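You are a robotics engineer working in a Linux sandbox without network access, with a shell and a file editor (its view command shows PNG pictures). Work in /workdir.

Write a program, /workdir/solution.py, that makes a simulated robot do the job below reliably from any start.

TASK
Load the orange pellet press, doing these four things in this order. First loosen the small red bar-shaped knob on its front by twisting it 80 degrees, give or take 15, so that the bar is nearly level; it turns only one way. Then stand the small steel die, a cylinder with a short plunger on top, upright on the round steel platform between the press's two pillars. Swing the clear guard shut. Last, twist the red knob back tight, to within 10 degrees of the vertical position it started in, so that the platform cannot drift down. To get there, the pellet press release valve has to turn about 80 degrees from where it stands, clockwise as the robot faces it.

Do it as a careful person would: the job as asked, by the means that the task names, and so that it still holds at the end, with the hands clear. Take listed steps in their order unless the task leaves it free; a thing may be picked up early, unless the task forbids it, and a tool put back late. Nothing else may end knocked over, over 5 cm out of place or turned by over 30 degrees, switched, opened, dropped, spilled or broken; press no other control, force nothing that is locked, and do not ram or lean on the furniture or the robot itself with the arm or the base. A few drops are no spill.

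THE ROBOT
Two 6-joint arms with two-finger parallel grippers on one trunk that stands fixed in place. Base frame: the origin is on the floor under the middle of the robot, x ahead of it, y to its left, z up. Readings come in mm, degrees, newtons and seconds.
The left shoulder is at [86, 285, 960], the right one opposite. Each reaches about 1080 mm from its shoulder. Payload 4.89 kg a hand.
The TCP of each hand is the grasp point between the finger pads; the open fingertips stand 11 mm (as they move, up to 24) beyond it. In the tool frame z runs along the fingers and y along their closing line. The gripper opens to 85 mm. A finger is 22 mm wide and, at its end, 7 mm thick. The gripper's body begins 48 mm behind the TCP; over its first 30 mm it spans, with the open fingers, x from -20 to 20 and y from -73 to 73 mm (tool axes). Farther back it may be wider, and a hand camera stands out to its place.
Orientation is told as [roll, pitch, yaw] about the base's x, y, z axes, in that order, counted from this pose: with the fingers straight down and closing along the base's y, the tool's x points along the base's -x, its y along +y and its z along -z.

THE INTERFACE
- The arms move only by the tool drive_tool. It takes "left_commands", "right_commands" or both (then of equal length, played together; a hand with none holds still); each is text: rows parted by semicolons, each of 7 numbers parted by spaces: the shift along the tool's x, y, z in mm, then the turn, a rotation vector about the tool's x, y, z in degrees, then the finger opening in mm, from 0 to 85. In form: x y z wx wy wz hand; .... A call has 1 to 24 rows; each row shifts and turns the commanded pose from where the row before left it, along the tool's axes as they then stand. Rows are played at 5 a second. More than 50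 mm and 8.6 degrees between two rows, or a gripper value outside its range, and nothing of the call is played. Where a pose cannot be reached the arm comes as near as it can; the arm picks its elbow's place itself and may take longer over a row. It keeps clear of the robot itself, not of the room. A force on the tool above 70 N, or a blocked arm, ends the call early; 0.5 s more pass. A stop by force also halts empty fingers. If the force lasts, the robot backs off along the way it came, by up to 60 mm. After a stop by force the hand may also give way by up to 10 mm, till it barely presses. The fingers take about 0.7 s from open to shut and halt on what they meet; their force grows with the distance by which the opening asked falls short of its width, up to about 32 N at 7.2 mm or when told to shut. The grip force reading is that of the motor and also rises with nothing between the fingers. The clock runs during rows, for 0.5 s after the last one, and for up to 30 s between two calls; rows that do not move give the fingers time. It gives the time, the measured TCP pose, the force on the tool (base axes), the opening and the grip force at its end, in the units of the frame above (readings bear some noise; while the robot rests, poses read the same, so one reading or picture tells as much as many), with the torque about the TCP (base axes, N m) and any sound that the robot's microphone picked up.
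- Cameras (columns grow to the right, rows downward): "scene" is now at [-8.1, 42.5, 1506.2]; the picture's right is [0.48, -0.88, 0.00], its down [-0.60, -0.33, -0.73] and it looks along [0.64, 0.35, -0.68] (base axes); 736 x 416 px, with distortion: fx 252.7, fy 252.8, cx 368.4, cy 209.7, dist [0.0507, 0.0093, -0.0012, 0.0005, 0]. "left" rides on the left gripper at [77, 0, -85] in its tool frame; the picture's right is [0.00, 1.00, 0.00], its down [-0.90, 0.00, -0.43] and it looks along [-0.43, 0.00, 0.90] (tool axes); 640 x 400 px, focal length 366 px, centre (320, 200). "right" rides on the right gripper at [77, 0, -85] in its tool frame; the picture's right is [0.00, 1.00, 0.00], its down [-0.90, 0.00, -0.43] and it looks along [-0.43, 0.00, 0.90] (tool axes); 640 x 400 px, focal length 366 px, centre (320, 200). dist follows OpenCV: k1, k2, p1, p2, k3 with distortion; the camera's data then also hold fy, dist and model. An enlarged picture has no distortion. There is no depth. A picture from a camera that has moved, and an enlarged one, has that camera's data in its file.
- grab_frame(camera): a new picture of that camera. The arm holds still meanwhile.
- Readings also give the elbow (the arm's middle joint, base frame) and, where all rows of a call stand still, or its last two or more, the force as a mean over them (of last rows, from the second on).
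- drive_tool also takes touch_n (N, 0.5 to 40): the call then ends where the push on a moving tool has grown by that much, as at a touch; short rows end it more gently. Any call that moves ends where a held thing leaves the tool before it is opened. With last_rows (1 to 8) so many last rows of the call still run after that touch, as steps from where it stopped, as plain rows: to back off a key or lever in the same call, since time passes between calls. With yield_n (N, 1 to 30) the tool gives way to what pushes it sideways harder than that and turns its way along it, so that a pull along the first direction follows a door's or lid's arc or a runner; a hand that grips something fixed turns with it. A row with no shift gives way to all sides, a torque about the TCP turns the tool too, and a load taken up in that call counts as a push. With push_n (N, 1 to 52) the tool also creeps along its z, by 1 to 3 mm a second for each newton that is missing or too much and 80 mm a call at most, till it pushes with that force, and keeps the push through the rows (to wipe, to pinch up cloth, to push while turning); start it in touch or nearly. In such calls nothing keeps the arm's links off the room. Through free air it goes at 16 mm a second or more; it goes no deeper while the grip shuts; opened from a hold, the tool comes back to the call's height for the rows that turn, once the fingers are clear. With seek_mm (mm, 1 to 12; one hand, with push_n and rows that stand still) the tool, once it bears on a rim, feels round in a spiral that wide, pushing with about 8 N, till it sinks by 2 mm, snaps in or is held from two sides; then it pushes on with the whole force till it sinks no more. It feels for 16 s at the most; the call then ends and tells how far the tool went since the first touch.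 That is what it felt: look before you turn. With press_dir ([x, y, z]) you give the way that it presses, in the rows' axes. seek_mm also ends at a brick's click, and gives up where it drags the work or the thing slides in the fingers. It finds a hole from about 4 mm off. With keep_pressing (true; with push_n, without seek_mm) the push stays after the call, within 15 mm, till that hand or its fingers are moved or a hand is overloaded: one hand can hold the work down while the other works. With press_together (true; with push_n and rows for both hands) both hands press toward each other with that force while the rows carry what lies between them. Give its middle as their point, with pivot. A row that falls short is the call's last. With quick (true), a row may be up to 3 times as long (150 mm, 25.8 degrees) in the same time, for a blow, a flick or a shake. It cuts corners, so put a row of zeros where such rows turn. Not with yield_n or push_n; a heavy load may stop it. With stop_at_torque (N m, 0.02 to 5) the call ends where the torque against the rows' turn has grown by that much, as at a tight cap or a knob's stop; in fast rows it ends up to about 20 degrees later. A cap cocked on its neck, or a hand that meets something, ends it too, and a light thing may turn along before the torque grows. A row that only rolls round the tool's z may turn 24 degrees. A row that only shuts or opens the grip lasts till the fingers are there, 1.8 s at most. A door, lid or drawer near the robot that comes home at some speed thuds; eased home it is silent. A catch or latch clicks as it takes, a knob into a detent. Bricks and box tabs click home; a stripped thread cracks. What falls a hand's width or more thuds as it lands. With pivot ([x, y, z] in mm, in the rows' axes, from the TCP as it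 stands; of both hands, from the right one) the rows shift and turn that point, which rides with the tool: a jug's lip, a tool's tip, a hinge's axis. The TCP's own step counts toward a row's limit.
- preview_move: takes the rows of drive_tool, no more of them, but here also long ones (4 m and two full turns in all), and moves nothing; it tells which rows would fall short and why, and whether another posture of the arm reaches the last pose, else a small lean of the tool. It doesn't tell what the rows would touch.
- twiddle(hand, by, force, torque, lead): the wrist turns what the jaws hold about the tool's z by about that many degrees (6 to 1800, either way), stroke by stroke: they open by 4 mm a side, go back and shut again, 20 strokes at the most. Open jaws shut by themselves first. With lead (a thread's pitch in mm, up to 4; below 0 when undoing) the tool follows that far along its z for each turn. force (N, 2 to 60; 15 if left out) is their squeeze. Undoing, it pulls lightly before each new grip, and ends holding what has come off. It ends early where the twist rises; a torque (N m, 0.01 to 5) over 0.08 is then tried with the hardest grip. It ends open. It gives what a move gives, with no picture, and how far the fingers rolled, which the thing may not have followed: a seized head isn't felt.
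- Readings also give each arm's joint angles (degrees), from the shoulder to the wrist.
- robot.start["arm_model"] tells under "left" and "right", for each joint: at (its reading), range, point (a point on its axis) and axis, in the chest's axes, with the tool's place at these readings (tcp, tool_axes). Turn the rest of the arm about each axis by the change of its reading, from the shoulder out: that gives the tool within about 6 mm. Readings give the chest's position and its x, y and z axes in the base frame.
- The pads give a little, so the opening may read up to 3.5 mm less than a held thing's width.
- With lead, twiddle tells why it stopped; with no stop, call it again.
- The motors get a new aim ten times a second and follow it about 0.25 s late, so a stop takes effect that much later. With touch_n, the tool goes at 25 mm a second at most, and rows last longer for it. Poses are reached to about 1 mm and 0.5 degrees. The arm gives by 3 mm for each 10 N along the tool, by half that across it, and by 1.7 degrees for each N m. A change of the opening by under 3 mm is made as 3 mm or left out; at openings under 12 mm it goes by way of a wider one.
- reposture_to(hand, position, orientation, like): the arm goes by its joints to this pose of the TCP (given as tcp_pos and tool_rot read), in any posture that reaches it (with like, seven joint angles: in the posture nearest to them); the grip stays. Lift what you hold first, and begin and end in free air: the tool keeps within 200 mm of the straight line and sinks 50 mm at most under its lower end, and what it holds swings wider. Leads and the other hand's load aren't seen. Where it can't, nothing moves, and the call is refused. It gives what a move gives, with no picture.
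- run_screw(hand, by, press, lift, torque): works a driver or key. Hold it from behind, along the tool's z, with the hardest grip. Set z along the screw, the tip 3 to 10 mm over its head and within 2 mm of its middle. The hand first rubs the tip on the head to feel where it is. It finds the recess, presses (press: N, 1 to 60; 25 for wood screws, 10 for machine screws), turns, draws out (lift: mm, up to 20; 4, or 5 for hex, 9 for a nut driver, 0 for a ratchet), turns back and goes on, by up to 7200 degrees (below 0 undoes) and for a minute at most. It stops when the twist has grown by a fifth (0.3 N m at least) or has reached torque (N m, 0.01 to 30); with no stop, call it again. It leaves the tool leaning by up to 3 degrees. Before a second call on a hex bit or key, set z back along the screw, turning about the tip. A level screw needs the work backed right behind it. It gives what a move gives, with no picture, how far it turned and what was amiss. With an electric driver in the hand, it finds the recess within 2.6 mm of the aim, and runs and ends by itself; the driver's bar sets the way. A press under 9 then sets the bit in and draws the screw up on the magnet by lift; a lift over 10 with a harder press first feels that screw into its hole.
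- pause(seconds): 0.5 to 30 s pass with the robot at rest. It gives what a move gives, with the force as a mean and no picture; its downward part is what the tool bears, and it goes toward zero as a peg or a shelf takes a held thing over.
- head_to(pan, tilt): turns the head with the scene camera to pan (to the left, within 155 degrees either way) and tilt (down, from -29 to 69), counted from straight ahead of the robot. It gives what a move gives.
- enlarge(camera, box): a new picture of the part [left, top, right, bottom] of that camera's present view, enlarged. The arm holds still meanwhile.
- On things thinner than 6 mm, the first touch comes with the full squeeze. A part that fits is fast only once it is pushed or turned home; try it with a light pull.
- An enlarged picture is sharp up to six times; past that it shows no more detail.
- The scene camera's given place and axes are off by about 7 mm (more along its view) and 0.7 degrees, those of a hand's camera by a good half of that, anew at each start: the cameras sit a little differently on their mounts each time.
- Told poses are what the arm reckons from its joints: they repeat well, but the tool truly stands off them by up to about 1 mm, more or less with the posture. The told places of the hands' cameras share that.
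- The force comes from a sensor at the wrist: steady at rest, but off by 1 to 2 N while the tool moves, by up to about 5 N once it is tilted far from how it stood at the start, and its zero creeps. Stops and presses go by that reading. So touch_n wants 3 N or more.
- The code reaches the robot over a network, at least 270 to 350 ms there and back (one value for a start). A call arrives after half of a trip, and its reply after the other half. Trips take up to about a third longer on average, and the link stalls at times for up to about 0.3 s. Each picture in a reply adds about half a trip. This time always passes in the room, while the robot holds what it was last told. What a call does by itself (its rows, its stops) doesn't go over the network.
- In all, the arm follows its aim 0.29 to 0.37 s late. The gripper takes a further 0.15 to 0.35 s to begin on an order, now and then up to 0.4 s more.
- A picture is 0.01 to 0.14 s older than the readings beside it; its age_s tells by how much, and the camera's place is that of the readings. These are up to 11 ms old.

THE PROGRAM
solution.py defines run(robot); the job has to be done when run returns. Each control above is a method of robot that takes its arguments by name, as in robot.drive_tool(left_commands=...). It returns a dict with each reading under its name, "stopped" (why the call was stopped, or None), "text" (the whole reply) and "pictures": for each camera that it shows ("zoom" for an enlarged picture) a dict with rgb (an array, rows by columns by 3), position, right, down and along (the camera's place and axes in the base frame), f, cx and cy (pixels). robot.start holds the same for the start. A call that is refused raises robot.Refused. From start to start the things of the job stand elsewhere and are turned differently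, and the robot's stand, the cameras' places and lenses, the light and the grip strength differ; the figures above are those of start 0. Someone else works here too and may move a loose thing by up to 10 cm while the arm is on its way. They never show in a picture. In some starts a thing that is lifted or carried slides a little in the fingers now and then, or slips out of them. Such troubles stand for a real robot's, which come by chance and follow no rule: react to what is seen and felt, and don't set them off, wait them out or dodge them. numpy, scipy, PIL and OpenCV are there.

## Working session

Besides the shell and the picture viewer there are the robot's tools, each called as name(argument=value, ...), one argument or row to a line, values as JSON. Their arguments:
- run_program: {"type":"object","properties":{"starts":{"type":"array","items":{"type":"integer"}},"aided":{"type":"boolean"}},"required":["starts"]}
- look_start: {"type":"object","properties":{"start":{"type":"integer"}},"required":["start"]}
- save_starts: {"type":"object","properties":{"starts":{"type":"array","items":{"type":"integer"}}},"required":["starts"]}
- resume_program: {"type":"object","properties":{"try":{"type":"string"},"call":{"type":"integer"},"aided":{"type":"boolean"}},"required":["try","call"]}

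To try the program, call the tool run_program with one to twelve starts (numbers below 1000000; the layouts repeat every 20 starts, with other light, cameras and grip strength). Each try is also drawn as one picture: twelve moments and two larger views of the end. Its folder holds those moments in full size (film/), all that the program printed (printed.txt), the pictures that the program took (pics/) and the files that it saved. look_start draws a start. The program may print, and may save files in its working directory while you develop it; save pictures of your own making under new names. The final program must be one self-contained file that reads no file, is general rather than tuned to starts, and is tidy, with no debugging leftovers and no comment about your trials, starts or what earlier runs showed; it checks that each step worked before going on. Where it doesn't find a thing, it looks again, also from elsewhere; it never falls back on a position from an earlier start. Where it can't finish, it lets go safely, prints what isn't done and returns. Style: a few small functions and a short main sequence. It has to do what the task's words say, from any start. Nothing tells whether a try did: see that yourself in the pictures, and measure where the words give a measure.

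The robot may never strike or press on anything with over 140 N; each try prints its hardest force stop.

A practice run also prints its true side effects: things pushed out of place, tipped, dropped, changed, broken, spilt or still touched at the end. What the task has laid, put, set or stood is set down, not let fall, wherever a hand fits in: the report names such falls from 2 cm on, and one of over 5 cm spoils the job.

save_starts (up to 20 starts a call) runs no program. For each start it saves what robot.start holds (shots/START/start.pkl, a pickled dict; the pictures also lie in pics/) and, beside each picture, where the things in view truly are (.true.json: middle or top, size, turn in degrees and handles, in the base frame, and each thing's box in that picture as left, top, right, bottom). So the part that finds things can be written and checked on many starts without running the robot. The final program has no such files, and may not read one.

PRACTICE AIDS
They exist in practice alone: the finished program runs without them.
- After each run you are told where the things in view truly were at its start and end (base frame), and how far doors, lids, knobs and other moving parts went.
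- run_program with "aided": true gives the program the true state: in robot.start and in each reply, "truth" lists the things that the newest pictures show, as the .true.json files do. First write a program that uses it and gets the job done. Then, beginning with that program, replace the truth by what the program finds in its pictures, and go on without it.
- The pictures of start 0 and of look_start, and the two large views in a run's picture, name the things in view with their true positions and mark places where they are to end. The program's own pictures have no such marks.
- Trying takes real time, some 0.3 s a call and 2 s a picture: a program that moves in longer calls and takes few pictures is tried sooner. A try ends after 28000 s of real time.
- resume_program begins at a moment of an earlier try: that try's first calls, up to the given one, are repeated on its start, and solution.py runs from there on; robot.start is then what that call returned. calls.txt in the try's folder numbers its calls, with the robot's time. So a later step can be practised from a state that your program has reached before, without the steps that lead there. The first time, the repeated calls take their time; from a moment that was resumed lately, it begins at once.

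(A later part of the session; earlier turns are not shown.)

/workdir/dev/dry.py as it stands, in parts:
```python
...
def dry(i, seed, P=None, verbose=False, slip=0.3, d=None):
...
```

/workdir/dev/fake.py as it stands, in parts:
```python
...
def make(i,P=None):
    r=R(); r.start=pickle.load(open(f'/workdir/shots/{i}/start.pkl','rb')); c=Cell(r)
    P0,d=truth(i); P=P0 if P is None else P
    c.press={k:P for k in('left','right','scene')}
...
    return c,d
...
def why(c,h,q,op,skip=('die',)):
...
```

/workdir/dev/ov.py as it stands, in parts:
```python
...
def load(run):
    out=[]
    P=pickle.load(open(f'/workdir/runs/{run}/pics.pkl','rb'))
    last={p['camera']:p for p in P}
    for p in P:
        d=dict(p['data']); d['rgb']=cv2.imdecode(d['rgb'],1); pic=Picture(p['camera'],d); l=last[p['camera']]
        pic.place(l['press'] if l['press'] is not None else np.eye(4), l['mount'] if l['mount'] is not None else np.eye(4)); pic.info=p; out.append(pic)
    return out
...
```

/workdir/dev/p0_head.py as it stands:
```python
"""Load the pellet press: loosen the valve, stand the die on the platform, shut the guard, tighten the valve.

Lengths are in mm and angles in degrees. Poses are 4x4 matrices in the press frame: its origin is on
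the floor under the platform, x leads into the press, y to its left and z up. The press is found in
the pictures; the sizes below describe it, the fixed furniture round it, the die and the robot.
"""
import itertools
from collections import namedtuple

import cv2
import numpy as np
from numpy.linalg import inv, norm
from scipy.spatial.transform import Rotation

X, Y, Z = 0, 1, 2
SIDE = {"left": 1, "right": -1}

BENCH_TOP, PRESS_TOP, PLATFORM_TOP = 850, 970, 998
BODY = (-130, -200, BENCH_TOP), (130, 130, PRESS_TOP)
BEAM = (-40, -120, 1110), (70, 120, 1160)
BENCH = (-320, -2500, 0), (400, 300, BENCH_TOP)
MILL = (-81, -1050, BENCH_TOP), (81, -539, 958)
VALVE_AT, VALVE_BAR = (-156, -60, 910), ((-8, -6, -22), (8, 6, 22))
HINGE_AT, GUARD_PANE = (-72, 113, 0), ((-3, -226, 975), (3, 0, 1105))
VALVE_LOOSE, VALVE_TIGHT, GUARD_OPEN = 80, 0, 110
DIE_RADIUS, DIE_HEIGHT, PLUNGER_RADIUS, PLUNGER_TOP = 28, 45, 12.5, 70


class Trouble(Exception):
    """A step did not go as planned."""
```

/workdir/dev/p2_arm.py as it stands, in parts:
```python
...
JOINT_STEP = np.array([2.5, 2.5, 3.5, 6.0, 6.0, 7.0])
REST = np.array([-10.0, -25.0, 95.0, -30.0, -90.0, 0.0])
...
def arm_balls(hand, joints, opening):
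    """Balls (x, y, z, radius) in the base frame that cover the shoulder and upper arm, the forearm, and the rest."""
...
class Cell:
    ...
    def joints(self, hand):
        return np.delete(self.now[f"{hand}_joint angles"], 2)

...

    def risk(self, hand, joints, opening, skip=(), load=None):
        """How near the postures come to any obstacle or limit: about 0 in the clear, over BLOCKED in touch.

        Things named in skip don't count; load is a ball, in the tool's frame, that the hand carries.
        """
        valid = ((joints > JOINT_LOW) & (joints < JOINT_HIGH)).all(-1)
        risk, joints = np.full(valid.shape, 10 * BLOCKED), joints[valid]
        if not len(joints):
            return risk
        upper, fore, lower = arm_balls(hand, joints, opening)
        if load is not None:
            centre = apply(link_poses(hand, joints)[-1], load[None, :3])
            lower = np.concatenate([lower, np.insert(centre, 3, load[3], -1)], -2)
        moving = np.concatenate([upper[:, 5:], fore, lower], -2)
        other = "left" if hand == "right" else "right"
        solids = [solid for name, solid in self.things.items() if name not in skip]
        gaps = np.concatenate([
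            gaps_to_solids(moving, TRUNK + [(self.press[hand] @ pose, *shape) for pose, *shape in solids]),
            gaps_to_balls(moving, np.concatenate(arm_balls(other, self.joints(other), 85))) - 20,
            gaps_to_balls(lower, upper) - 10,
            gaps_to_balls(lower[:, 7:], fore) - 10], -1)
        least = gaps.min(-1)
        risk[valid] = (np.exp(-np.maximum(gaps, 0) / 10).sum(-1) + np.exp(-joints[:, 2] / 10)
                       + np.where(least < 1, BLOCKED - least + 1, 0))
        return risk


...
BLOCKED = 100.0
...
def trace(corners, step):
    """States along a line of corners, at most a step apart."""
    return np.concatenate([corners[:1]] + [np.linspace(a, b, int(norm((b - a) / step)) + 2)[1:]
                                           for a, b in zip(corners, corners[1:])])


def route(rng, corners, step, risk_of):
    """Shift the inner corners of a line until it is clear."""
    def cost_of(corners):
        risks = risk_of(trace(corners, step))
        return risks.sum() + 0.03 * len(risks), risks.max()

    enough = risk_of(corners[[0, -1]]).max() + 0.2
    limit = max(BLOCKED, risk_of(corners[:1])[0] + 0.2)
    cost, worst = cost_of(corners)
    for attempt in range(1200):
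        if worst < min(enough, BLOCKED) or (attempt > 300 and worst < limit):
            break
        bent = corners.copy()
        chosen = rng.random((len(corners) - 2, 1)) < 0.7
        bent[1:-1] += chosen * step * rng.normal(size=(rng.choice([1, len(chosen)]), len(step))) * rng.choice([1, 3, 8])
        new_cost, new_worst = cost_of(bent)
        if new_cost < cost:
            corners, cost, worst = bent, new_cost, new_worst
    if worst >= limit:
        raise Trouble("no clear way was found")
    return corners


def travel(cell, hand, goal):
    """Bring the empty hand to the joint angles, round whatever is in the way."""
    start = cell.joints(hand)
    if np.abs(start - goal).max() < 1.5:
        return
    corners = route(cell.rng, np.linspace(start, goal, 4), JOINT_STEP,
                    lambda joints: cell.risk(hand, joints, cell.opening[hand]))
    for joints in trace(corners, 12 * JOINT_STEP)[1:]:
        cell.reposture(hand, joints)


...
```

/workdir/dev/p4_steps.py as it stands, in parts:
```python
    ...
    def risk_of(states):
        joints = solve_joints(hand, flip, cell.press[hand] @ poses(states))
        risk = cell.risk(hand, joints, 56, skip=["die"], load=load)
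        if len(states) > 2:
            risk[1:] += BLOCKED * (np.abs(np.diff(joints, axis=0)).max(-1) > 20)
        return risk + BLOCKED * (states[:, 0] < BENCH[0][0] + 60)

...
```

```bash
cd /workdir/dev; cat p4_steps.py; cat hooks.py; cat build.sh
```

```text
# ---------------------------------------------------------------- the valve

def go_to(cell, hand, flip, pose, opening):
    """Bring a hand to the pose where a piece of work begins, with the other arm out of the way."""
    survey(cell, hand)
    rest(cell, but=hand)
    if opening < cell.opening[hand]:
        cell.grip(hand, opening)
    travel(cell, hand, solve_joints(hand, flip, cell.press[hand] @ pose))
    if opening > cell.opening[hand]:
        cell.grip(hand, opening)


def valve_path(angles, lean, slant, roll):
    """Tool poses that hold the bar at these angles, with the fingertips just short of its wider stem.

    The hand leans along the bar, and slants down a little so that the fingers' links clear the bench.
    """
    lean, slant, roll = (np.asarray(value)[..., None] for value in (lean, slant, roll))
    depth = 8 * np.cos(np.radians(lean)) - 5 * np.sin(np.radians(lean)) - 2.5
    return (shift(*VALVE_AT) @ spin(Y, slant) @ spin(X, angles) @ aim(0, lean - slant) @ spin(Z, roll)
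            @ shift(z=depth - fingertip(12)))


def read_valve(picture):
    return read_angle(picture, valve_pose, np.arange(-10, 101, 1), VALVE_BAR, 4, 2, 0.45)


def plan_twist(cell, start, goal):
    lean, slant, roll = grid(np.arange(10, 61, 5), (4, 7, 10, 14), (0, 180))
    arcs = valve_path(np.linspace(start, goal, 9), lean, slant, roll)
    paths = np.concatenate([arcs[:, :1] @ shift(z=[-50, -25]), arcs, arcs[:, -1:] @ shift(z=[-25, -50])], 1)
    return choose(cell, paths, 30, lean / 40 + (slant > 10), skip=["valve"])


def twist_valve(cell, start, goal):
    """Grip the bar, turn it and let go; returns the angle that it is then seen at."""
    plan = plan_twist(cell, start, goal)
    hand, path = plan.hand, plan.path
    go_to(cell, hand, plan.flip, path[0], 30)
    try:
        cell.move(hand, path[1:3], step=5, touch_n=8)
        width = cell.grip(hand, 0)
        if not 7 < width < 20:
            raise Trouble(f"the fingers shut to {width} mm, not on the valve's bar")
        cell.move(hand, cell.tool(hand) @ inv(path[2]) @ path[3:-2], turn=4)
    finally:
        cell.grip(hand, 30)
        cell.move(hand, [cell.tool(hand) @ shift(z=-50)], step=20)
    return read_valve(take(cell, hand))


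def look_at_valve(cell):
    for dips in ((25, 35), (45, 55)):
        angle = read_valve(hand_view(cell, set(SIDE) & set(cell.mount), VALVE_AT, (250, 320, 400), np.arange(-40, 41, 10), dips))
        if angle is not None:
            return angle
    raise Trouble("the valve's bar is not seen")


def set_valve(cell, angle, goal, tolerance):
    """Turn the bar from its angle to the goal; what it lags behind the fingers is added to the next twist."""
    lag = 0
    for _ in range(5):
        try:
            angle = twist_valve(cell, angle, goal + lag)
            if angle is not None:
                lag = np.clip(lag + goal - angle, -12, 12)
        except Trouble as trouble:
            print(f"Trying the valve again: {trouble}")
            angle = None
        if angle is None:
            angle = look_at_valve(cell)
        if abs(angle - goal) <= tolerance:
            cell.valve = angle
            return
    raise Trouble("the valve does not get to its angle")


# ---------------------------------------------------------------- the die

HOLD = shift(z=31)                      # the TCP over the die's foot
STAND_OFF = 85
DIPS, HEADINGS = np.array([8, 12, 16, 20, 25, 30, 40, 45, 50, 60, 70, 80]), np.arange(-144, 145, 8)
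PLATFORM = np.array([0, 0, PLATFORM_TOP])
STOPOVERS = np.array([(-88, y, PRESS_TOP) for y in (-45, -100, -155, 10)]
                     + [(-220, y, BENCH_TOP) for y in (-150, -260)] + [(-100, -300, BENCH_TOP)])


def holding(place, heading, dip):
    return shift(*np.moveaxis(place, -1, 0)) @ HOLD @ aim(heading, dip) @ shift(z=-2 - np.asarray(dip) / 7)


def clear_of(place):
    """Where the die's foot is in the free, just before it goes to the place or after it has left it."""
    return place + ([-88, 0, 14] if place[2] > PRESS_TOP + 10 else [0, 0, 34 if place[2] > BENCH_TOP + 10 else 25])


def grips_at(cell, place, hand, flip):
    """For each of the dips and headings: the cost of taking or leaving the die at the place, then the joint angles."""
    dip, heading = grid(DIPS, HEADINGS)
    held = holding(place, heading, dip)[:, None]
    paths = np.concatenate([held @ shift(z=[-STAND_OFF, -40, 0]), holding(clear_of(place), heading, dip)[:, None]], 1)
    joints, cost = path_costs(cell, hand, flip, paths, 80, skip=["die"])
    if place[2] > PRESS_TOP + 10:
        cost += np.abs(heading) / 60
    return np.column_stack([cost, np.nan_to_num(joints[:, -1])]).reshape(len(DIPS), len(HEADINGS), -1)


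def carry_way(cell, hand, flip, dip, start, end):
    """Tool poses that carry the upright die, low over the bench, between two states (x, y, z, heading)."""
    def poses(states):
        return holding(states[..., :3], states[..., 3], dip)

    def risk_of(states):
        joints = solve_joints(hand, flip, cell.press[hand] @ poses(states))
        risk = cell.risk(hand, joints, 56, skip=["die"], load=load)
        if len(states) > 2:
            risk[1:] += BLOCKED * (np.abs(np.diff(joints, axis=0)).max(-1) > 20)
        return risk + BLOCKED * (states[:, 0] < BENCH[0][0] + 60)

    load = np.append((inv(holding(np.zeros(3), 0, dip)) @ [0, 0, 28, 1])[:3], 36)
    beside = np.linspace(start, end, 30)
    beside = beside[max(0, np.argmax(gaps_to_solids(beside * [1, 1, 0, 0] + [0, 0, 900, 60], [FIXTURES["body"]]) < 0) - 1)]
    corners = np.array([start, [*beside[:2], start[2], beside[3]], [*beside[:2], end[2], beside[3]], end])
    step = np.array([20, 20, 20, 5.0])
    return poses(trace(route(cell.rng, corners, step, risk_of), step))


Carry = namedtuple("Carry", "hand flip dip heading target way")


def plan_carry(cell, die):
    """Plan the next leg of the die's way: onto the platform if one grip allows it, else to a stopover."""
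    arms = list(itertools.product(SIDE, (-1, 1)))
    places = [die, PLATFORM, *(place for place in STOPOVERS if norm(place - die) > 30)]
    grips = np.array([[grips_at(cell, place, *arm) for arm in arms] for place in places])
    best = grips[1:, ..., 0].min(-1)
    legs = (best[:, None] + best[None]).min((2, 3)) + 1
    onward = np.append(0, (legs[1:] + np.append(0, legs[1:, 0])).min(1))
    taking, leaving = grips[0, ..., :, None, :], grips[1:, ..., None, :, :]
    swing = np.abs(taking[..., 1:] - leaving[..., 1:]).max(-1) / 100
    totals = taking[..., 0] + leaving[..., 0] + swing ** 3 + onward[:, None, None, None, None]
    for _ in range(12):
        place, arm, dip, *ends = np.unravel_index(totals.argmin(), totals.shape)
        if totals.min() >= BLOCKED:
            break
        start, end = (np.append(clear_of(at), HEADINGS[i]) for at, i in zip((die, places[place + 1]), ends))
        try:
            way = carry_way(cell, *arms[arm], DIPS[dip], start, end)
            return Carry(*arms[arm], DIPS[dip], start[3], places[place + 1], way)
        except Trouble:
            totals[:, arm] += 0.5
            totals[place, arm] += 0.5
            totals[place, arm, dip] = BLOCKED
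    raise Trouble("no grip takes the die any nearer to the platform")


def note_die(cell, die):
    cell.things["die"] = post(*die, die[2] + PLUNGER_TOP, DIE_RADIUS + 2)


def held_die(cell, hand, dip):
    """Where the die's foot is in the hand, as the camera sees it now."""
    expected = (cell.tool(hand) @ inv(holding(np.zeros(3), 0, dip)))[:3, 3]
    steps = np.arange(-20, 13, 2)
    offsets = apply(cell.tool(hand) @ inv(aim(0, dip)), np.column_stack(grid(steps + 4, [-3, 0, 3], steps)))
    die = locate_die(take(cell, hand), expected + offsets - cell.tool(hand)[:3, 3], (4, 4, 4))
    if not 50 < cell.now[f"{hand}_grip_width"] < 60:
        raise Trouble("the die is no longer in the fingers")
    return expected if die is None else die


def touch_down(cell, hand, depth):
    """Lower the die until it bears on what is under it."""
    if not cell.drive(hand, [shift(z=-depth) @ cell.tool(hand)], step=1.0, touch_n=4):
        raise Trouble("nothing was felt under the die")


def set_down(cell, hand, dip, target):
    """Stand the held die on the target. Under the anvil there is little room, so the platform's rim is felt first."""
    on_platform = target[2] > PRESS_TOP + 10
    over = target + ([-44, 0, 9] if on_platform else [0, 0, 9])
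    offset = over - held_die(cell, hand, dip)
    cell.move(hand, [shift(z=max(offset[2], 0)) @ cell.tool(hand), shift(*offset) @ cell.tool(hand)], step=12)
    touch_down(cell, hand, 22)
    if on_platform:
        inward = target[:2] - held_die(cell, hand, dip)[:2]
        raised = shift(z=3.5) @ cell.tool(hand)
        cell.move(hand, [raised], step=2)
        cell.move(hand, [shift(*inward) @ raised], step=3, touch_n=8)
        touch_down(cell, hand, 10)


def move_die(cell, die):
    """One leg of the die's way. Returns where the die is then seen, or None if the hand's camera has lost it."""
    note_die(cell, die)
    plan = plan_carry(cell, die)
    hand = plan.hand
    go_to(cell, hand, plan.flip, holding(die, plan.heading, plan.dip) @ shift(z=-STAND_OFF), 80)
    seen = standing_die(take(cell, hand), die, 140)
    if seen is None or norm(seen - die) > 6:
        return seen
    grasp = holding(seen, plan.heading, plan.dip)
    try:
        cell.move(hand, [grasp @ shift(z=-55)], step=20)
        cell.move(hand, [grasp], step=5, touch_n=6)
        between = standing_die(take(cell, hand), seen, 20)
        if between is None or norm(between - seen) > 6:
            raise Trouble("the die is not between the fingers")
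        width = cell.grip(hand, 0)
        if not 50 < width < 60:
            raise Trouble(f"the fingers shut to {width} mm, not on the die")
        cell.move(hand, [shift(z=3) @ cell.tool(hand), *plan.way], step=22, turn=6)
        set_down(cell, hand, plan.dip, plan.target)
        note_die(cell, plan.target)
    except Trouble as trouble:
        print(f"Looking for the die again: {trouble}")
    cell.grip(hand, 80)
    here = cell.tool(hand)[:3, 3]
    withdraw(cell, hand, STAND_OFF)
    return standing_die(take(cell, hand), here, 140)


def load_die(cell):
    die = None
    for _ in range(14):
        if die is None:
            cell.things.pop("die", None)
            die = find_die(cell)
        die = move_die(cell, die)
        if die is not None and norm(die - PLATFORM) < 7:
            note_die(cell, die)
            return
    raise Trouble("the die does not get onto the platform")


# ---------------------------------------------------------------- the guard

def guard_path(angles, dip, first, last):
    """Tool poses whose shut fingertips bear on the pane's outside, turning from one heading to another."""
    dip, first, last = (np.asarray(value)[..., None] for value in (dip, first, last))
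    tips = (guard_pose(angles) @ [-11, -170, 1082, 1])[:, :3]
    return shift(*tips.T) @ aim(last + (first - last) * angles / GUARD_OPEN, dip) @ shift(z=4 - fingertip(0))


def read_guard(cell):
    for dips in ((30, 40), (15, 25), (50, 60)):
        picture = hand_view(cell, set(SIDE) & set(cell.mount), (-130, 20, 1040), (380, 450), np.arange(-30, 51, 10), dips)
        angle = read_angle(picture, guard_pose, np.arange(-2, 116, 0.5), GUARD_PANE, 0.5, 6, 0.4)
        if angle is not None:
            note_guard(cell, angle)
            return angle
    raise Trouble("the guard is not seen")


def push_guard(cell, start, force):
    """Swing the guard round with the shut fingertips and press it home."""
    dip, first, last = grid((30, 40, 50, 60), np.arange(-80, -29, 10), np.arange(-30, 31, 10))
    arcs = guard_path(np.linspace(start + 20, 4, 17), dip, first, last)
    paths = np.concatenate([shift(z=60) @ arcs[:, :1], arcs], 1)
    plan = choose(cell, paths, 0, dip / 100 + np.abs(last) / 100, skip=["guard"])
    hand, path = plan.hand, plan.path
    go_to(cell, hand, plan.flip, path[0], 0)
    try:
        cell.move(hand, path[1:], step=14, turn=4)
        cell.drive(hand, [shift(x=22) @ path[-1]], step=1.5, touch_n=force)
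    finally:
        note_guard(cell, 0)
        withdraw(cell, hand, 70)


def shut_guard(cell):
    angle = read_guard(cell)
    for force in (10, 25, 40):
        try:
            push_guard(cell, angle, force)
        except Trouble as trouble:
            print(f"Trying the guard again: {trouble}")
        angle = read_guard(cell)
        if angle < 2:
            return
    raise Trouble(f"the guard stays {angle} degrees open")


# ---------------------------------------------------------------- the job

def run(robot):
    cell = Cell(robot)
    cell.valve = VALVE_TIGHT
    steps = [("find the press", lambda: find_press(cell)),
             ("loosen the valve", lambda: set_valve(cell, VALVE_TIGHT, VALVE_LOOSE, 8)),
             ("stand the die on the platform", lambda: load_die(cell)),
             ("shut the guard", lambda: shut_guard(cell)),
             ("tighten the valve", lambda: set_valve(cell, cell.valve, VALVE_TIGHT, 4)),
             ("clear the hands", lambda: rest(cell))]
    for done, (name, step) in enumerate(steps):
        try:
            step()
        except Trouble as trouble:
            print(f"Stopped: {trouble}. Not done: {', '.join(name for name, _ in steps[done:])}.")
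            return
    print("The press is loaded.")


# ---- development hooks
import pickle, time, sys, traceback
np.set_printoptions(precision=1, suppress=True, linewidth=250)
_LOG = []; _PICS = []; _T = {}
def _log(*a): _LOG.append(" ".join(str(x) for x in a))
def _wrap(name, show=lambda a, r: r):
    f = globals()[name]
    def g(*a, **k):
        t = time.process_time()
        try: r = f(*a, **k)
        except Trouble as e: _log("  !", name, "TROUBLE", e); raise
        _log("  >", name, show(a, r), f"cpu {time.process_time() - t:.1f}"); return r
    globals()[name] = g
def _pp(T): return np.r_[T[:2, 3], np.degrees(np.arctan2(T[1, 0], T[0, 0]))].round(2).tolist()
_wrap("fit_press", lambda a, r: (r, a[1][0].camera, r and _pp(a[0].press[a[1][0].camera]), r and a[0].mount[a[1][0].camera][:3, 3]))
_wrap("choose", lambda a, r: (round(float(r.cost), 2), r.hand, r.flip, r.path[0][:3, 2].round(2).tolist(), r.joints[0]))
_wrap("plan_carry", lambda a, r: (a[1], r.hand, r.flip, int(r.dip), int(r.heading), r.target, len(r.way)))
_wrap("locate_die"); _wrap("read_angle"); _wrap("held_die"); _wrap("route", lambda a, r: (len(trace(r, a[2])), round(float(a[3](trace(r, a[2])).max()), 2)))
_match = Picture.match
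def _m(s, o, p, b):
    r = _match(s, o, p, b); _T["last"] = r.max(); _T["top"] = max(_T.get("top", 0), r.max()); return r
Picture.match = _m
_l0 = _log
def _log(*a):
    if len(a) > 1 and isinstance(a[1], str) and a[1] in ("fit_press", "locate_die", "read_angle"): a = a + (f"score last {_T.get('last', 0):.2f} top {_T.get('top', 0):.2f}",); _T.clear()
    _l0(*a)
_call = Cell.call
def _c(s, control, **k):
    r = _call(s, control, **k); n = s.now
    if control == "drive_tool":
        h = "left" if "left_commands" in k else "right"; T = s.tool(h)
        extra = [l for l in r["text"].split("\n") if not l.startswith(("time", "left_", "right_", "chest", "head", "truth", "left joints", "right joints", "stopped"))]
        _log(f"{n['time']:.1f} {h[0]} x{k[h + '_commands'].count(';') + 1}", {a: b for a, b in k.items() if "commands" not in a} or "", T[:3, 3], "F", s.force(h), "T", n[h + "_torque"], "w", n[h + "_grip_width"], n[h + "_finger_force"], (r["stopped"] or "")[:75], extra or "")
    elif control == "reposture_to":
        h = k["hand"]; extra = [l for l in r["text"].split("\n") if not l.startswith(("time", "left_", "right_", "chest", "head", "truth", "left joints", "right joints"))]
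        _log(f"{n['time']:.1f} {h[0]} rep", s.joints(h), "err", np.abs(s.joints(h) - np.delete(k["like"], 2)).max().round(1), extra or "")
    elif "pictures" in r and r["pictures"]:
        cam = k["camera"]; data = list(r["pictures"].values())[0]
        _PICS.append(dict(camera=cam, data={**data, "rgb": cv2.imencode(".png", data["rgb"])[1]}, press=s.press.get(cam), mount=s.mount.get(cam), truth=r.get("truth"), where=[f.name for f in traceback.extract_stack()][-7:], now={a: b for a, b in n.items() if a not in ("pictures", "text", "arm_model")}))
        tr = r.get("truth") or []; tr = tr["things"] if isinstance(tr, dict) else tr; out = {}
        for t in tr:
            if t["name"] == "filled pellet die" and cam in s.press: out["die"] = (apply(inv(s.press[cam]), np.array([t["centre"]]))[0] - [0, 0, 22], t.get("tilt"))
            if t["name"].endswith(("valve", "guard")): out[t["name"][-5:]] = t["now"]
        _log(f"{n['time']:.1f} pic#{len(_PICS) - 1} {cam}", out or "")
    return r
Cell.call = _c
_run = run
def run(robot):
    try: _run(robot)
    finally:
        open("log.txt", "w").write("\n".join(_LOG) + "\n"); pickle.dump(_PICS, open("pics.pkl", "wb"))
#!/bin/bash
cd /workdir/dev; cat p0_head.py p1_geometry.py p2_arm.py p3_vision.py p4_steps.py > prog.py
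if [ "$1" = final ]; then cp prog.py ../solution.py; else cat prog.py hooks.py > ../solution.py; fi
```

```bash
cd /workdir/dev; cat dry.py fake.py
```

```text
"""kinematic dry run of the whole program: perfect execution, stubbed vision, random moves and slips"""
from fake import *
import io, contextlib
def dry(i, seed, P=None, verbose=False, slip=0.3, d=None):
    rng=np.random.default_rng(seed); c,d0=make(i,P); P=c.press['left']; c.things={}; c.press=dict.fromkeys(c.press,np.eye(4))
    W=dict(die=(d0 if d is None else d).astype(float),held=None,valve=0.,guard=110.,moved=rng.random()<.5,worst=(0,''),hops=0,notes=[],slips=0)
    c.rng=np.random.default_rng(seed)
    def audit(h,qs,what):
        t=Cell(c.robot); t.now=c.now; t.press=dict.fromkeys(c.press,P); t.things={**FIXTURES,'jar':post(-200,-500,850,970,42)}
        if what!='twist_valve': pass
        else: t.things.pop('valve')
        if what!='push_guard': t.things['guard']=box((-25,-226,975),(3,0,1105),guard_pose(W['guard']))
        if W['held'] is None and what not in('move_die','withdraw'): t.things['die']=post(*W['die'],W['die'][2]+70,28)
        r=t.risk(h,qs,c.opening[h] or (56 if W['held'] is not None else 0)); k=r.argmax()
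        if r[k]>W['worst'][0]: W['worst']=(round(float(r[k]),1),what,why(t,h,qs[k],c.opening[h] or 56,()) if r[k]>100 else '')
    def setj(h,q):
        setq(c,h,q); T=link_poses(h,q)[-1]@FINGERS_DOWN; c.now[h+'_tcp_pos']=T[:3,3]; c.now[h+'_tool_rot']=Rotation.from_matrix(T[:3,:3]).as_euler('xyz',degrees=True)
        if W['held'] is not None and W['held'][0]==h: W['die']=(inv(P)@link_poses(h,q)[-1]@W['held'][1])[:3]
    def rep(h,q,splits=2):
        audit(h,np.linspace(c.joints(h),q,8),'travel'); setj(h,q); W['hops']+=1
    def valid(d): return gaps_to_solids(np.array([[d[0],d[1],900,28.]]),[FIXTURES['body'],FIXTURES['mill'],post(-200,-500,850,970,42)])[0]>10 and d[0]>-280
    def drive(h,poses,step=45.,turn=8.,still=0,**o):
        import inspect; what=[f.function for f in inspect.stack()[1:4] if f.function not in('move','grip')][0]
        if what=='touch_down':
            dz=W['die'][2]-(998 if norm(W['die'][:2])<66 else 970 if ground(*W['die'][:2])==970 else 850); poses=[shift(z=-dz)@c.tool(h)]
        cut=rng.integers(len(poses)) if len(poses)>6 and W['held'] is not None and rng.random()<slip and W['slips']<2 else -1
        for k,T in enumerate(poses):
            here=c.tool(h); ch=inv(here)@T; rv=Rotation.from_matrix(ch[:3,:3]).as_rotvec(degrees=True)
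            mid=np.array([here@rigid(ch[:3,3]*t,rv*t) for t in np.linspace(0,1,5)]); q=solve_joints(h,np.sign(c.joints(h)[4]),c.press[h]@mid)
            if not np.isfinite(q).all() or (q<JOINT_LOW-3).any() or (q>JOINT_HIGH+3).any() or np.abs(np.diff(q,axis=0)).max()>40: raise Trouble(f'fell short in {what}')
            audit(h,q,what); setj(h,q[-1])
            if k>=cut>=0:
                d=W['die']+[*rng.normal(0,8,2),0]; g=ground(*d[:2])
                if g==850 and valid(d): W['held']=None; W['die']=np.array([*d[:2],850]); W['slips']+=1; c.now[h+'_grip_width']=0; return 'slip'
        if not len(poses):
            T=inv(P)@link_poses(h,c.joints(h))[-1]; c.now[h+'_grip_width']=c.opening[h]
            if c.opening[h]==0 and what=='move_die': W['held']=(h,inv(T)@[*W['die'],1]); c.now[h+'_grip_width']=55
            elif c.opening[h]==0 and what=='twist_valve': c.now[h+'_grip_width']=12
            elif W['held'] is not None: W['held']=None; W['die'][2]=round(W['die'][2])
        if what=='push_guard' and len(poses): W['guard']=0
        return 'touch' if what=='touch_down' else None
    c.reposture=rep; c.drive=drive; c.call=lambda *a,**k:None
    class Pic:
        def __init__(s,cam): s.camera=cam
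    prog.take=lambda cell,cam,part=None:Pic(cam); prog.head_view=lambda *a:Pic('scene')
    def fit(cell,pics,*a):
        cam=pics[0].camera; e=(7,7,.6) if cam=='scene' else (1.2,1.2,.1); p=P@shift(*rng.normal(0,e[:2]))@spin(Z,rng.normal(0,e[2]))
        cell.press[cam]=p; cell.mount[cam]=np.eye(4)
        for h in set(SIDE)-set(cell.mount): cell.press[h]=p
        return True
    prog.fit_press=fit; prog.spot_press=lambda cell:fit(cell,[Pic('scene')])
    prog.note_jar=lambda cell,p:cell.things.update(jar=post(*rng.normal((-200,-500),3),850,970,45))
    def sd(p,around=None,span=0):
        if p.camera!='scene' and W['moved']:
            W['moved']=False
            for _ in range(50):
                a=rng.uniform(0,6.3); d=W['die']+rng.uniform(30,100)*np.array([np.cos(a),np.sin(a),0])
                if valid(d) and (i%20!=5 or d[0]<100): W['die']=d; break
        return apply(inv(c.press[p.camera])@P,W['die'][None])[0] if p.camera!='scene' else W['die']+[*rng.normal(0,2,2),0]
    prog.standing_die=sd; prog.held_die=lambda cell,h,dip:apply(inv(c.press[h])@P,W['die'][None])[0]
    tv=dry.tv
    def tw(cell,a,b): W['valve']=b-2*np.sign(b-a); return tv(cell,a,b)
    prog.twist_valve=tw; prog.read_valve=lambda p:W['valve']; prog.read_angle=lambda *a:W['guard']
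    prog.Cell=lambda r:c; out=io.StringIO(); t=time.time()
    with contextlib.redirect_stdout(out): prog.run(None)
    msg=[l for l in out.getvalue().strip().split('\n') if 'slip' not in l]
    return msg[-1]=='The press is loaded.' and len(msg)==1 and W['worst'][0]<103, f"{i}/{seed} {' / '.join(m[:70] for m in msg)} die {W['die']} worst {W['worst']} hops {W['hops']} slips {W['slips']} {time.time()-t:.0f}s"
dry.tv=prog.twist_valve
if __name__=='__main__':
    s0,s1=map(int,sys.argv[1].split(':')); n=0
    for seed in range(s0,s1):
        for i in map(int,sys.argv[2:]):
            ok,m=dry(i,seed*1000+i); n+=1
            if not ok or s1-s0==1: print('OK ' if ok else 'BAD',m,flush=True)
    print('done',n)
"""kinematic stand-in for offline planning tests"""
import sys, pickle, json, time
from prog import *
import prog
np.set_printoptions(precision=1, suppress=True, linewidth=220)
def truth(i):
    t={x['name']:x for x in json.load(open(f'/workdir/shots/{i}/pics/000_scene.true.json'))['things'] if x['name']!='pellet press ram' or 'top' in x}
    r=t['pellet press ram']; P=shift(*r['top'][:2])@spin(Z,r['yaw']+90)
    d=apply(inv(P),np.array([t['filled pellet die']['centre']]))[0]; d[2]=850
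    return P,d
class R:
    class Refused(Exception): pass
def make(i,P=None):
    r=R(); r.start=pickle.load(open(f'/workdir/shots/{i}/start.pkl','rb')); c=Cell(r)
    P0,d=truth(i); P=P0 if P is None else P
    c.press={k:P for k in('left','right','scene')}
    c.things.update(FIXTURES); note_guard(c,110)
    c.things['jar']=post(-200,-500,850,970,45)
    return c,d
def setq(c,h,q): c.now[f'{h}_joint angles']=np.insert(q,2,0)

def why(c,h,q,op,skip=('die',)):
    up,fo,lo=arm_balls(h,q,op); mv=np.concatenate([up[5:],fo,lo]); out=[]
    names=[f'up{i+5}' for i in range(len(up)-5)]+[f'fo{i}' for i in range(len(fo))]+[f'lo{i}' for i in range(len(lo))]
    fx='bench body mill beam pilL pilR plat anvil gauge lever motor wall shelf cab'.split()
    for n,s in [(k,v) for k,v in c.things.items() if k not in skip]:
        g=gaps_to_solids(mv,[(c.press[h]@s[0],*s[1:])]); out.append((g.min(),n,names[g.argmin()]))
    g=gaps_to_solids(mv,TRUNK); out.append((g.min(),'trunk',names[g.argmin()]))
    out.append(((gaps_to_balls(lo,up)-10).min(),'selfup','')); out.append(((gaps_to_balls(lo[7:],fo)-10).min(),'selffore',''))
    return ' '.join(f'{n}/{b}:{g:.0f}' for g,n,b in sorted(out)[:3])
```

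```bash
cd /workdir/dev; export OMP_NUM_THREADS=1; python - <<'E'
import re
s=open('p2_arm.py').read()
s=s.replace('''    def risk(self, hand, joints, opening, skip=(), load=None):
        """How near the postures come to any obstacle or limit: about 0 in the clear, over BLOCKED in touch.

        Things named in skip don't count; load is a ball, in the tool's frame, that the hand carries.
        """''','''    def risk(self, hand, joints, opening, skip=(), load=None, other_arm=REST):
        """How near the postures come to any obstacle or limit: about 0 in the clear, over BLOCKED in touch.

        Things named in skip don't count; load is a ball, in the tool's frame, that the hand carries.
        """''')
s=s.replace('''        other = "left" if hand == "right" else "right"
''','')
s=s.replace('arm_balls(other, self.joints(other), 85)','arm_balls(OTHER[hand], other_arm, 85)')
s=s.replace('lambda joints: cell.risk(hand, joints, cell.opening[hand]))','lambda joints: cell.risk(hand, joints, cell.opening[hand], other_arm=cell.joints(OTHER[hand])))')
open('p2_arm.py','w').write(s)
s=open('p0_head.py').read()
s=s.replace('SIDE = {"left": 1, "right": -1}\n','SIDE, OTHER = {"left": 1, "right": -1}, {"left": "right", "right": "left"}\n')
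open('p0_head.py','w').write(s)
s=open('dry.py').read()
s=s.replace("r=t.risk(h,qs,c.opening[h] or (56 if W['held'] is not None else 0)); k=r.argmax()","r=t.risk(h,qs,c.opening[h] or (56 if W['held'] is not None else 0),other_arm=c.joints(OTHER[h]),skip=['guard'] if what=='withdraw' and not c.opening[h] else []); k=r.argmax()")
open('dry.py','w').write(s)
E
./build.sh; (python dry.py 0:1 0 1 2 3 4 5 6 7 8 9 101 > /tmp/a.txt &  python dry.py 0:1 10 11 12 13 14 15 16 17 18 19 141 161 > /tmp/b.txt; wait); cat /tmp/a.txt /tmp/b.txt
```

```text
OK  0/0 The press is loaded. die [ -0.6   0.4 998. ] worst (1.7, 'move_die', '') hops 50 slips 0 4s
OK  1/1 The press is loaded. die [  1.1   0.5 998. ] worst (1.6, 'touch_down', '') hops 67 slips 0 8s
BAD 2/2 Trying the valve again: no clear way was found / The press is loaded. die [  2.2   1.4 998. ] worst (1.7, 'touch_down', '') hops 75 slips 0 14s
OK  3/3 The press is loaded. die [ -0.5  -0.3 998. ] worst (1.6, 'touch_down', '') hops 50 slips 0 9s
OK  4/4 The press is loaded. die [ -2.  -0. 998.] worst (1.5, 'touch_down', '') hops 60 slips 0 6s
OK  5/5 The press is loaded. die [  1.4   0.1 998. ] worst (3.0, 'move_die', '') hops 71 slips 0 4s
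OK  6/6 The press is loaded. die [  1.2   1.6 998. ] worst (1.7, 'touch_down', '') hops 47 slips 0 5s
OK  7/7 The press is loaded. die [ -0.5  -1.2 998. ] worst (1.6, 'touch_down', '') hops 49 slips 0 7s
OK  8/8 The press is loaded. die [ -2.8  -0.2 998. ] worst (2.5, 'move_die', '') hops 40 slips 0 4s
BAD 9/9 The press is loaded. die [  1.4  -0.5 998. ] worst (103.7, 'withdraw', 'beam/lo8:-0 right pillar/lo21:15 platform/lo16:19') hops 52 slips 1 5s
BAD 101/101 Stopped: no clear way was found. Not done: stand the die on the platfo die [ -72.8 -471.6  850. ] worst (1.6, 'travel', '') hops 23 slips 0 9s
done 11
OK  10/10 The press is loaded. die [ -0.3   0.2 998. ] worst (1.6, 'touch_down', '') hops 68 slips 0 5s
OK  11/11 The press is loaded. die [ -0.4  -0.6 998. ] worst (1.6, 'move_die', '') hops 53 slips 0 7s
OK  12/12 The press is loaded. die [  1.9  -1.4 998. ] worst (2.5, 'move_die', '') hops 69 slips 1 11s
OK  13/13 The press is loaded. die [  1.6   0.5 998. ] worst (1.7, 'touch_down', '') hops 61 slips 0 7s
OK  14/14 The press is loaded. die [ -0.4   1.5 998. ] worst (2.5, 'move_die', '') hops 40 slips 1 7s
OK  15/15 The press is loaded. die [  0.5  -0.6 998. ] worst (2.5, 'move_die', '') hops 41 slips 0 3s
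OK  16/16 The press is loaded. die [  2.2  -0.5 998. ] worst (1.7, 'touch_down', '') hops 49 slips 0 4s
OK  17/17 The press is loaded. die [ -2.3   0.  998. ] worst (2.5, 'move_die', '') hops 56 slips 2 7s
OK  18/18 The press is loaded. die [  2.4   1.1 998. ] worst (1.7, 'touch_down', '') hops 59 slips 0 5s
OK  19/19 The press is loaded. die [  0.8  -1.7 998. ] worst (2.5, 'move_die', '') hops 40 slips 0 3s
OK  141/141 The press is loaded. die [ -0.7  -0.8 998. ] worst (1.6, 'travel', '') hops 71 slips 0 6s
BAD 161/161 Stopped: no grip takes the die any nearer to the platform. Not done: s die [-122.4 -552.7  850. ] worst (1.6, 'travel', '') hops 40 slips 0 9s
done 12
```

```bash
cd /workdir/dev; export OMP_NUM_THREADS=1; cat > dbg.py <<'E'
from dry import *
import pickle
_tr=prog.travel; fails=[]
def tr(cell,hand,goal):
    st=cell.joints(hand).copy()
    try: return _tr(cell,hand,goal)
    except Trouble as e:
        print('FAIL',hand,st,goal,'other',cell.joints(OTHER[hand]),'op',cell.opening[hand],cell.risk(hand,np.array([st,goal]),cell.opening[hand],other_arm=cell.joints(OTHER[hand])),why(cell,hand,st,cell.opening[hand],()),'|',why(cell,hand,goal,cell.opening[hand],()),file=sys.stderr)
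        fails.append(dict(hand=hand,start=st,goal=goal,other=cell.joints(OTHER[hand]),op=cell.opening[hand],things=dict(cell.things),press=dict(cell.press))); raise
prog.travel=tr
_pc=prog.plan_carry
def pc(cell,die):
    try: r=_pc(cell,die); print('carry',die,r[:5],file=sys.stderr); return r
    except Trouble as e: print('carry fail',die,file=sys.stderr); raise
prog.plan_carry=pc
for a in sys.argv[1:]:
    i,s=map(int,a.split('/')); print(dry(i,s)[1])
pickle.dump(fails,open('/tmp/fails.pkl','wb'))
E
python dbg.py 101/101 161/161 2/2 9/9
```

```text
101/101 Stopped: no clear way was found. Not done: stand the die on the platfo die [ -72.8 -471.6  850. ] worst (1.6, 'travel', '') hops 23 slips 0 10s
161/161 Stopped: no grip takes the die any nearer to the platform. Not done: s die [-122.4 -552.7  850. ] worst (1.6, 'travel', '') hops 40 slips 0 8s
2/2 Trying the valve again: no clear way was found / The press is loaded. die [  2.2   1.4 998. ] worst (1.7, 'touch_down', '') hops 75 slips 0 10s
9/9 The press is loaded. die [  1.4  -0.5 998. ] worst (103.7, 'withdraw', 'beam/lo8:-0 right pillar/lo21:15 platform/lo16:19') hops 52 slips 1 3scarry [ -71.5 -473.4  850. ] ('left', 1, np.int64(50), np.float64(-88.0), array([ -88, -100,  970]))
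FAIL left [-10. -25.  95. -30. -90.   0.] [-35.    9.3 121.9 141.2  51.1 105.7] other [-10. -25.  95. -30. -90.   0.] op 30 [0.  0.9] selffore/:89 trunk/up9:92 lever/lo28:149 | lever/lo2:12 die/lo13:24 beam/fo2:62
carry [ -71.6 -469.8  850. ] ('left', 1, np.int64(50), np.float64(-88.0), array([ -88, -100,  970]))
carry fail [-121.1 -551.7  850. ]
FAIL right [  55.8   17.7   75.3  -25.3 -119.7  -49.1] [  54.1   43.6   71.5   -6.8 -139.6   25.3] other [-10. -25.  95. -30. -90.   0.] op 30 [  0.  101.2] trunk/up9:68 selffore/:78 lever/fo2:148 | selffore/:1 valve/lo13:32 bench/lo9:59
carry [ -96.7 -479.6  850. ] ('right', 1, np.int64(45), np.float64(-120.0), array([ -88, -100,  970]))
carry [ -20.  -492.9  850. ] ('right', 1, np.int64(50), np.float64(-80.0), array([ -88, -100,  970]))
carry [ -88. -100.  970.] ('left', -1, np.int64(16), np.float64(0.0), array([  0,   0, 998]))
carry [-113.7 -340.1  850. ] ('left', 1, np.int64(50), np.float64(-16.0), array([ -88, -100,  970]))
carry [-236.3 -116.6  850. ] ('left', 1, np.int64(20), np.float64(8.0), array([  0,   0, 998]))
```

```bash
cd /workdir/dev; export OMP_NUM_THREADS=1; python - <<'E'
s=open('p2_arm.py').read()
a=s.index('def route('); b=s.index('def travel(')
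s=s[:a]+'''def route(rng, straight, step, risk_of):
    """Shift the inner corners of a line until it is clear; where that gets stuck, begin anew from a wider detour."""
    def rate(corners):
        risks = risk_of(trace(corners, step))
        return risks.sum() + 0.03 * len(risks), risks.max(), corners

    def bend(corners, spread):
        chosen = rng.random((len(corners) - 2, 1)) < 0.7
        shifts = chosen * spread * step * rng.normal(size=(rng.choice([1, len(chosen)]), len(step)))
        return corners + np.pad(shifts, ((1, 1), (0, 0)))

    enough = min(BLOCKED, risk_of(straight[[0, -1]]).max() + 0.2)
    limit = max(BLOCKED, risk_of(straight[:1])[0] + 0.2)
    for detour in (0, 6, 12, 12, 18, 18):
        best = min((rate(bend(straight, detour)) for _ in range(1 + 8 * detour)), key=itemgetter(0))
        for _ in range(300):
            if best[1] < enough:
                break
            best = min(best, rate(bend(best[2], rng.choice([1, 3, 8]))), key=itemgetter(0))
        if best[1] < limit:
            return best[2]
    raise Trouble("no clear way was found")


'''+s[b:]
open('p2_arm.py','w').write(s)
s=open('p0_head.py').read()
s=s.replace('from collections import namedtuple\n','from collections import namedtuple\nfrom operator import itemgetter\n')
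open('p0_head.py','w').write(s)
E
./build.sh; cat > t_route.py <<'E'
from fake import *
f=pickle.load(open('/tmp/fails.pkl','rb'))[0]
c,d=make(1); c.things=f['things']; c.press=f['press']
for seed in range(10):
    t=time.time(); rng=np.random.default_rng(seed); rf=lambda q:c.risk(f['hand'],q,f['op'])
    try: r=route(rng,np.linspace(f['start'],f['goal'],4),JOINT_STEP,rf); print(seed,len(trace(r,JOINT_STEP)),rf(trace(r,JOINT_STEP)).max().round(1),r[1],r[2],round(time.time()-t,1))
    except Trouble: print(seed,'fail',time.time()-t)
for q in trace(np.array([f['start'],f['goal']]),JOINT_STEP*2): print(q,why(c,f['hand'],q,30,()))
E
python t_route.py
```

```text
0 87 0.9 [ -3.9 -23.3 133.5 -55.1  39.5  54.2] [-23.8 -57.6 137.   34.1  -8.2  31.3] 0.6
1 75 0.9 [-14.9 -48.6 109.8  55.7 -31.   93.6] [-14.4 -22.7 149.9 134.2 -67.9 130.3] 0.1
2 66 0.9 [-25.5 -28.  124.4  11.7 -18.6  11.7] [-38.6 -21.6 160.  100.8  39.1  -9.2] 0.1
3 62 0.9 [-24.  -26.9  74.4   8.3 -19.8  21.9] [ -9.6  -8.  124.1 142.4  25.   60.7] 0.0
4 93 0.9 [-42.8 -19.4  92.6 112.4 -56.9  42.1] [  1.1 -52.9 131.2  90.4  12.1 137.9] 0.2
5 57 0.9 [-25.6 -20.7 130.5  78.4 -66.4  84.3] [-33.9  -9.3 139.5 135.4 -19.3 119.5] 2.0
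6 60 0.9 [-18.3 -13.6 104.   27.1 -43.   35.2] [-13.4 -22.5 129.4 149.    4.3 102.3] 0.0
7 96 0.9 [-57.8 -35.3  57.8  11.3 -92.3  52.9] [-13.8 -36.7 143.2 115.8 -29.4 -23.2] 0.2
8 80 0.9 [  0.7  -6.5 112.2  15.9  -3.7  26. ] [  2.7  -2.9 115.3 103.8 156.5  12.7] 0.1
9 69 1.0 [  0.4 -31.2 104.2  33.1  -9.   58. ] [-14.3  -3.4 134.3  -2.9  55.4  55.6] 0.2
[-10. -25.  95. -30. -90.   0.] selffore/:89 trunk/up9:92 lever/lo28:149
[-11.1 -23.5  96.2 -22.6 -83.9   4.6] trunk/up9:89 selffore/:93 lever/lo28:162
[-12.2 -22.   97.3 -15.1 -77.7   9.2] trunk/up9:87 selffore/:97 lever/fo2:165
[-13.3 -20.5  98.5  -7.7 -71.6  13.8] trunk/up9:85 selffore/:102 lever/fo2:145
[-14.4 -19.   99.7  -0.2 -65.5  18.4] trunk/up9:84 selffore/:106 lever/fo2:126
[-15.4 -17.5 100.8   7.2 -59.3  23. ] trunk/up9:83 lever/fo2:106 selffore/:111
[-16.5 -16.  102.   14.7 -53.2  27.6] trunk/up9:83 lever/fo2:86 selffore/:116
[-17.6 -14.6 103.2  22.1 -47.1  32.2] lever/fo2:67 trunk/up9:84 selffore/:121
[-18.7 -13.1 104.4  29.6 -40.9  36.8] lever/fo2:47 trunk/up9:85 selffore/:127
[-19.8 -11.6 105.5  37.  -34.8  41.4] lever/fo2:28 trunk/up9:87 selffore/:132
[-20.9 -10.1 106.7  44.4 -28.7  45.9] lever/fo2:9 trunk/up9:89 selffore/:138
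[-22.   -8.6 107.9  51.9 -22.5  50.5] lever/fo2:-10 trunk/up9:92 selffore/:143
[-23.1  -7.1 109.   59.3 -16.4  55.1] lever/fo2:-28 trunk/up9:97 selffore/:148
[-24.1  -5.6 110.2  66.8 -10.3  59.7] lever/fo2:-40 trunk/up9:102 beam/fo2:138
[-25.2  -4.1 111.4  74.2  -4.1  64.3] lever/fo11:-54 trunk/up9:109 beam/fo2:122
[-26.3  -2.6 112.5  81.7   2.   68.9] lever/fo11:-50 beam/fo2:107 trunk/up9:118
[-27.4  -1.1 113.7  89.1   8.1  73.5] lever/fo11:-42 beam/fo2:94 trunk/up9:127
[-28.5   0.4 114.9  96.6  14.3  78.1] lever/fo11:-34 beam/fo2:83 jar/lo9:124
[-29.6   1.9 116.1 104.   20.4  82.7] lever/fo11:-24 beam/fo2:74 jar/lo16:106
[-30.7   3.3 117.2 111.4  26.5  87.3] lever/fo11:-14 beam/fo2:68 jar/lo16:71
[-31.8   4.8 118.4 118.9  32.7  91.9] lever/fo11:-2 jar/lo16:42 beam/fo2:65
[-32.9   6.3 119.6 126.3  38.8  96.5] lever/fo11:10 jar/lo15:18 die/lo16:59
[-33.9   7.8 120.7 133.8  44.9 101.1] lever/lo2:19 die/lo16:32 jar/lo13:40
[-35.    9.3 121.9 141.2  51.1 105.7] lever/lo2:12 die/lo13:24 beam/fo2:62
```

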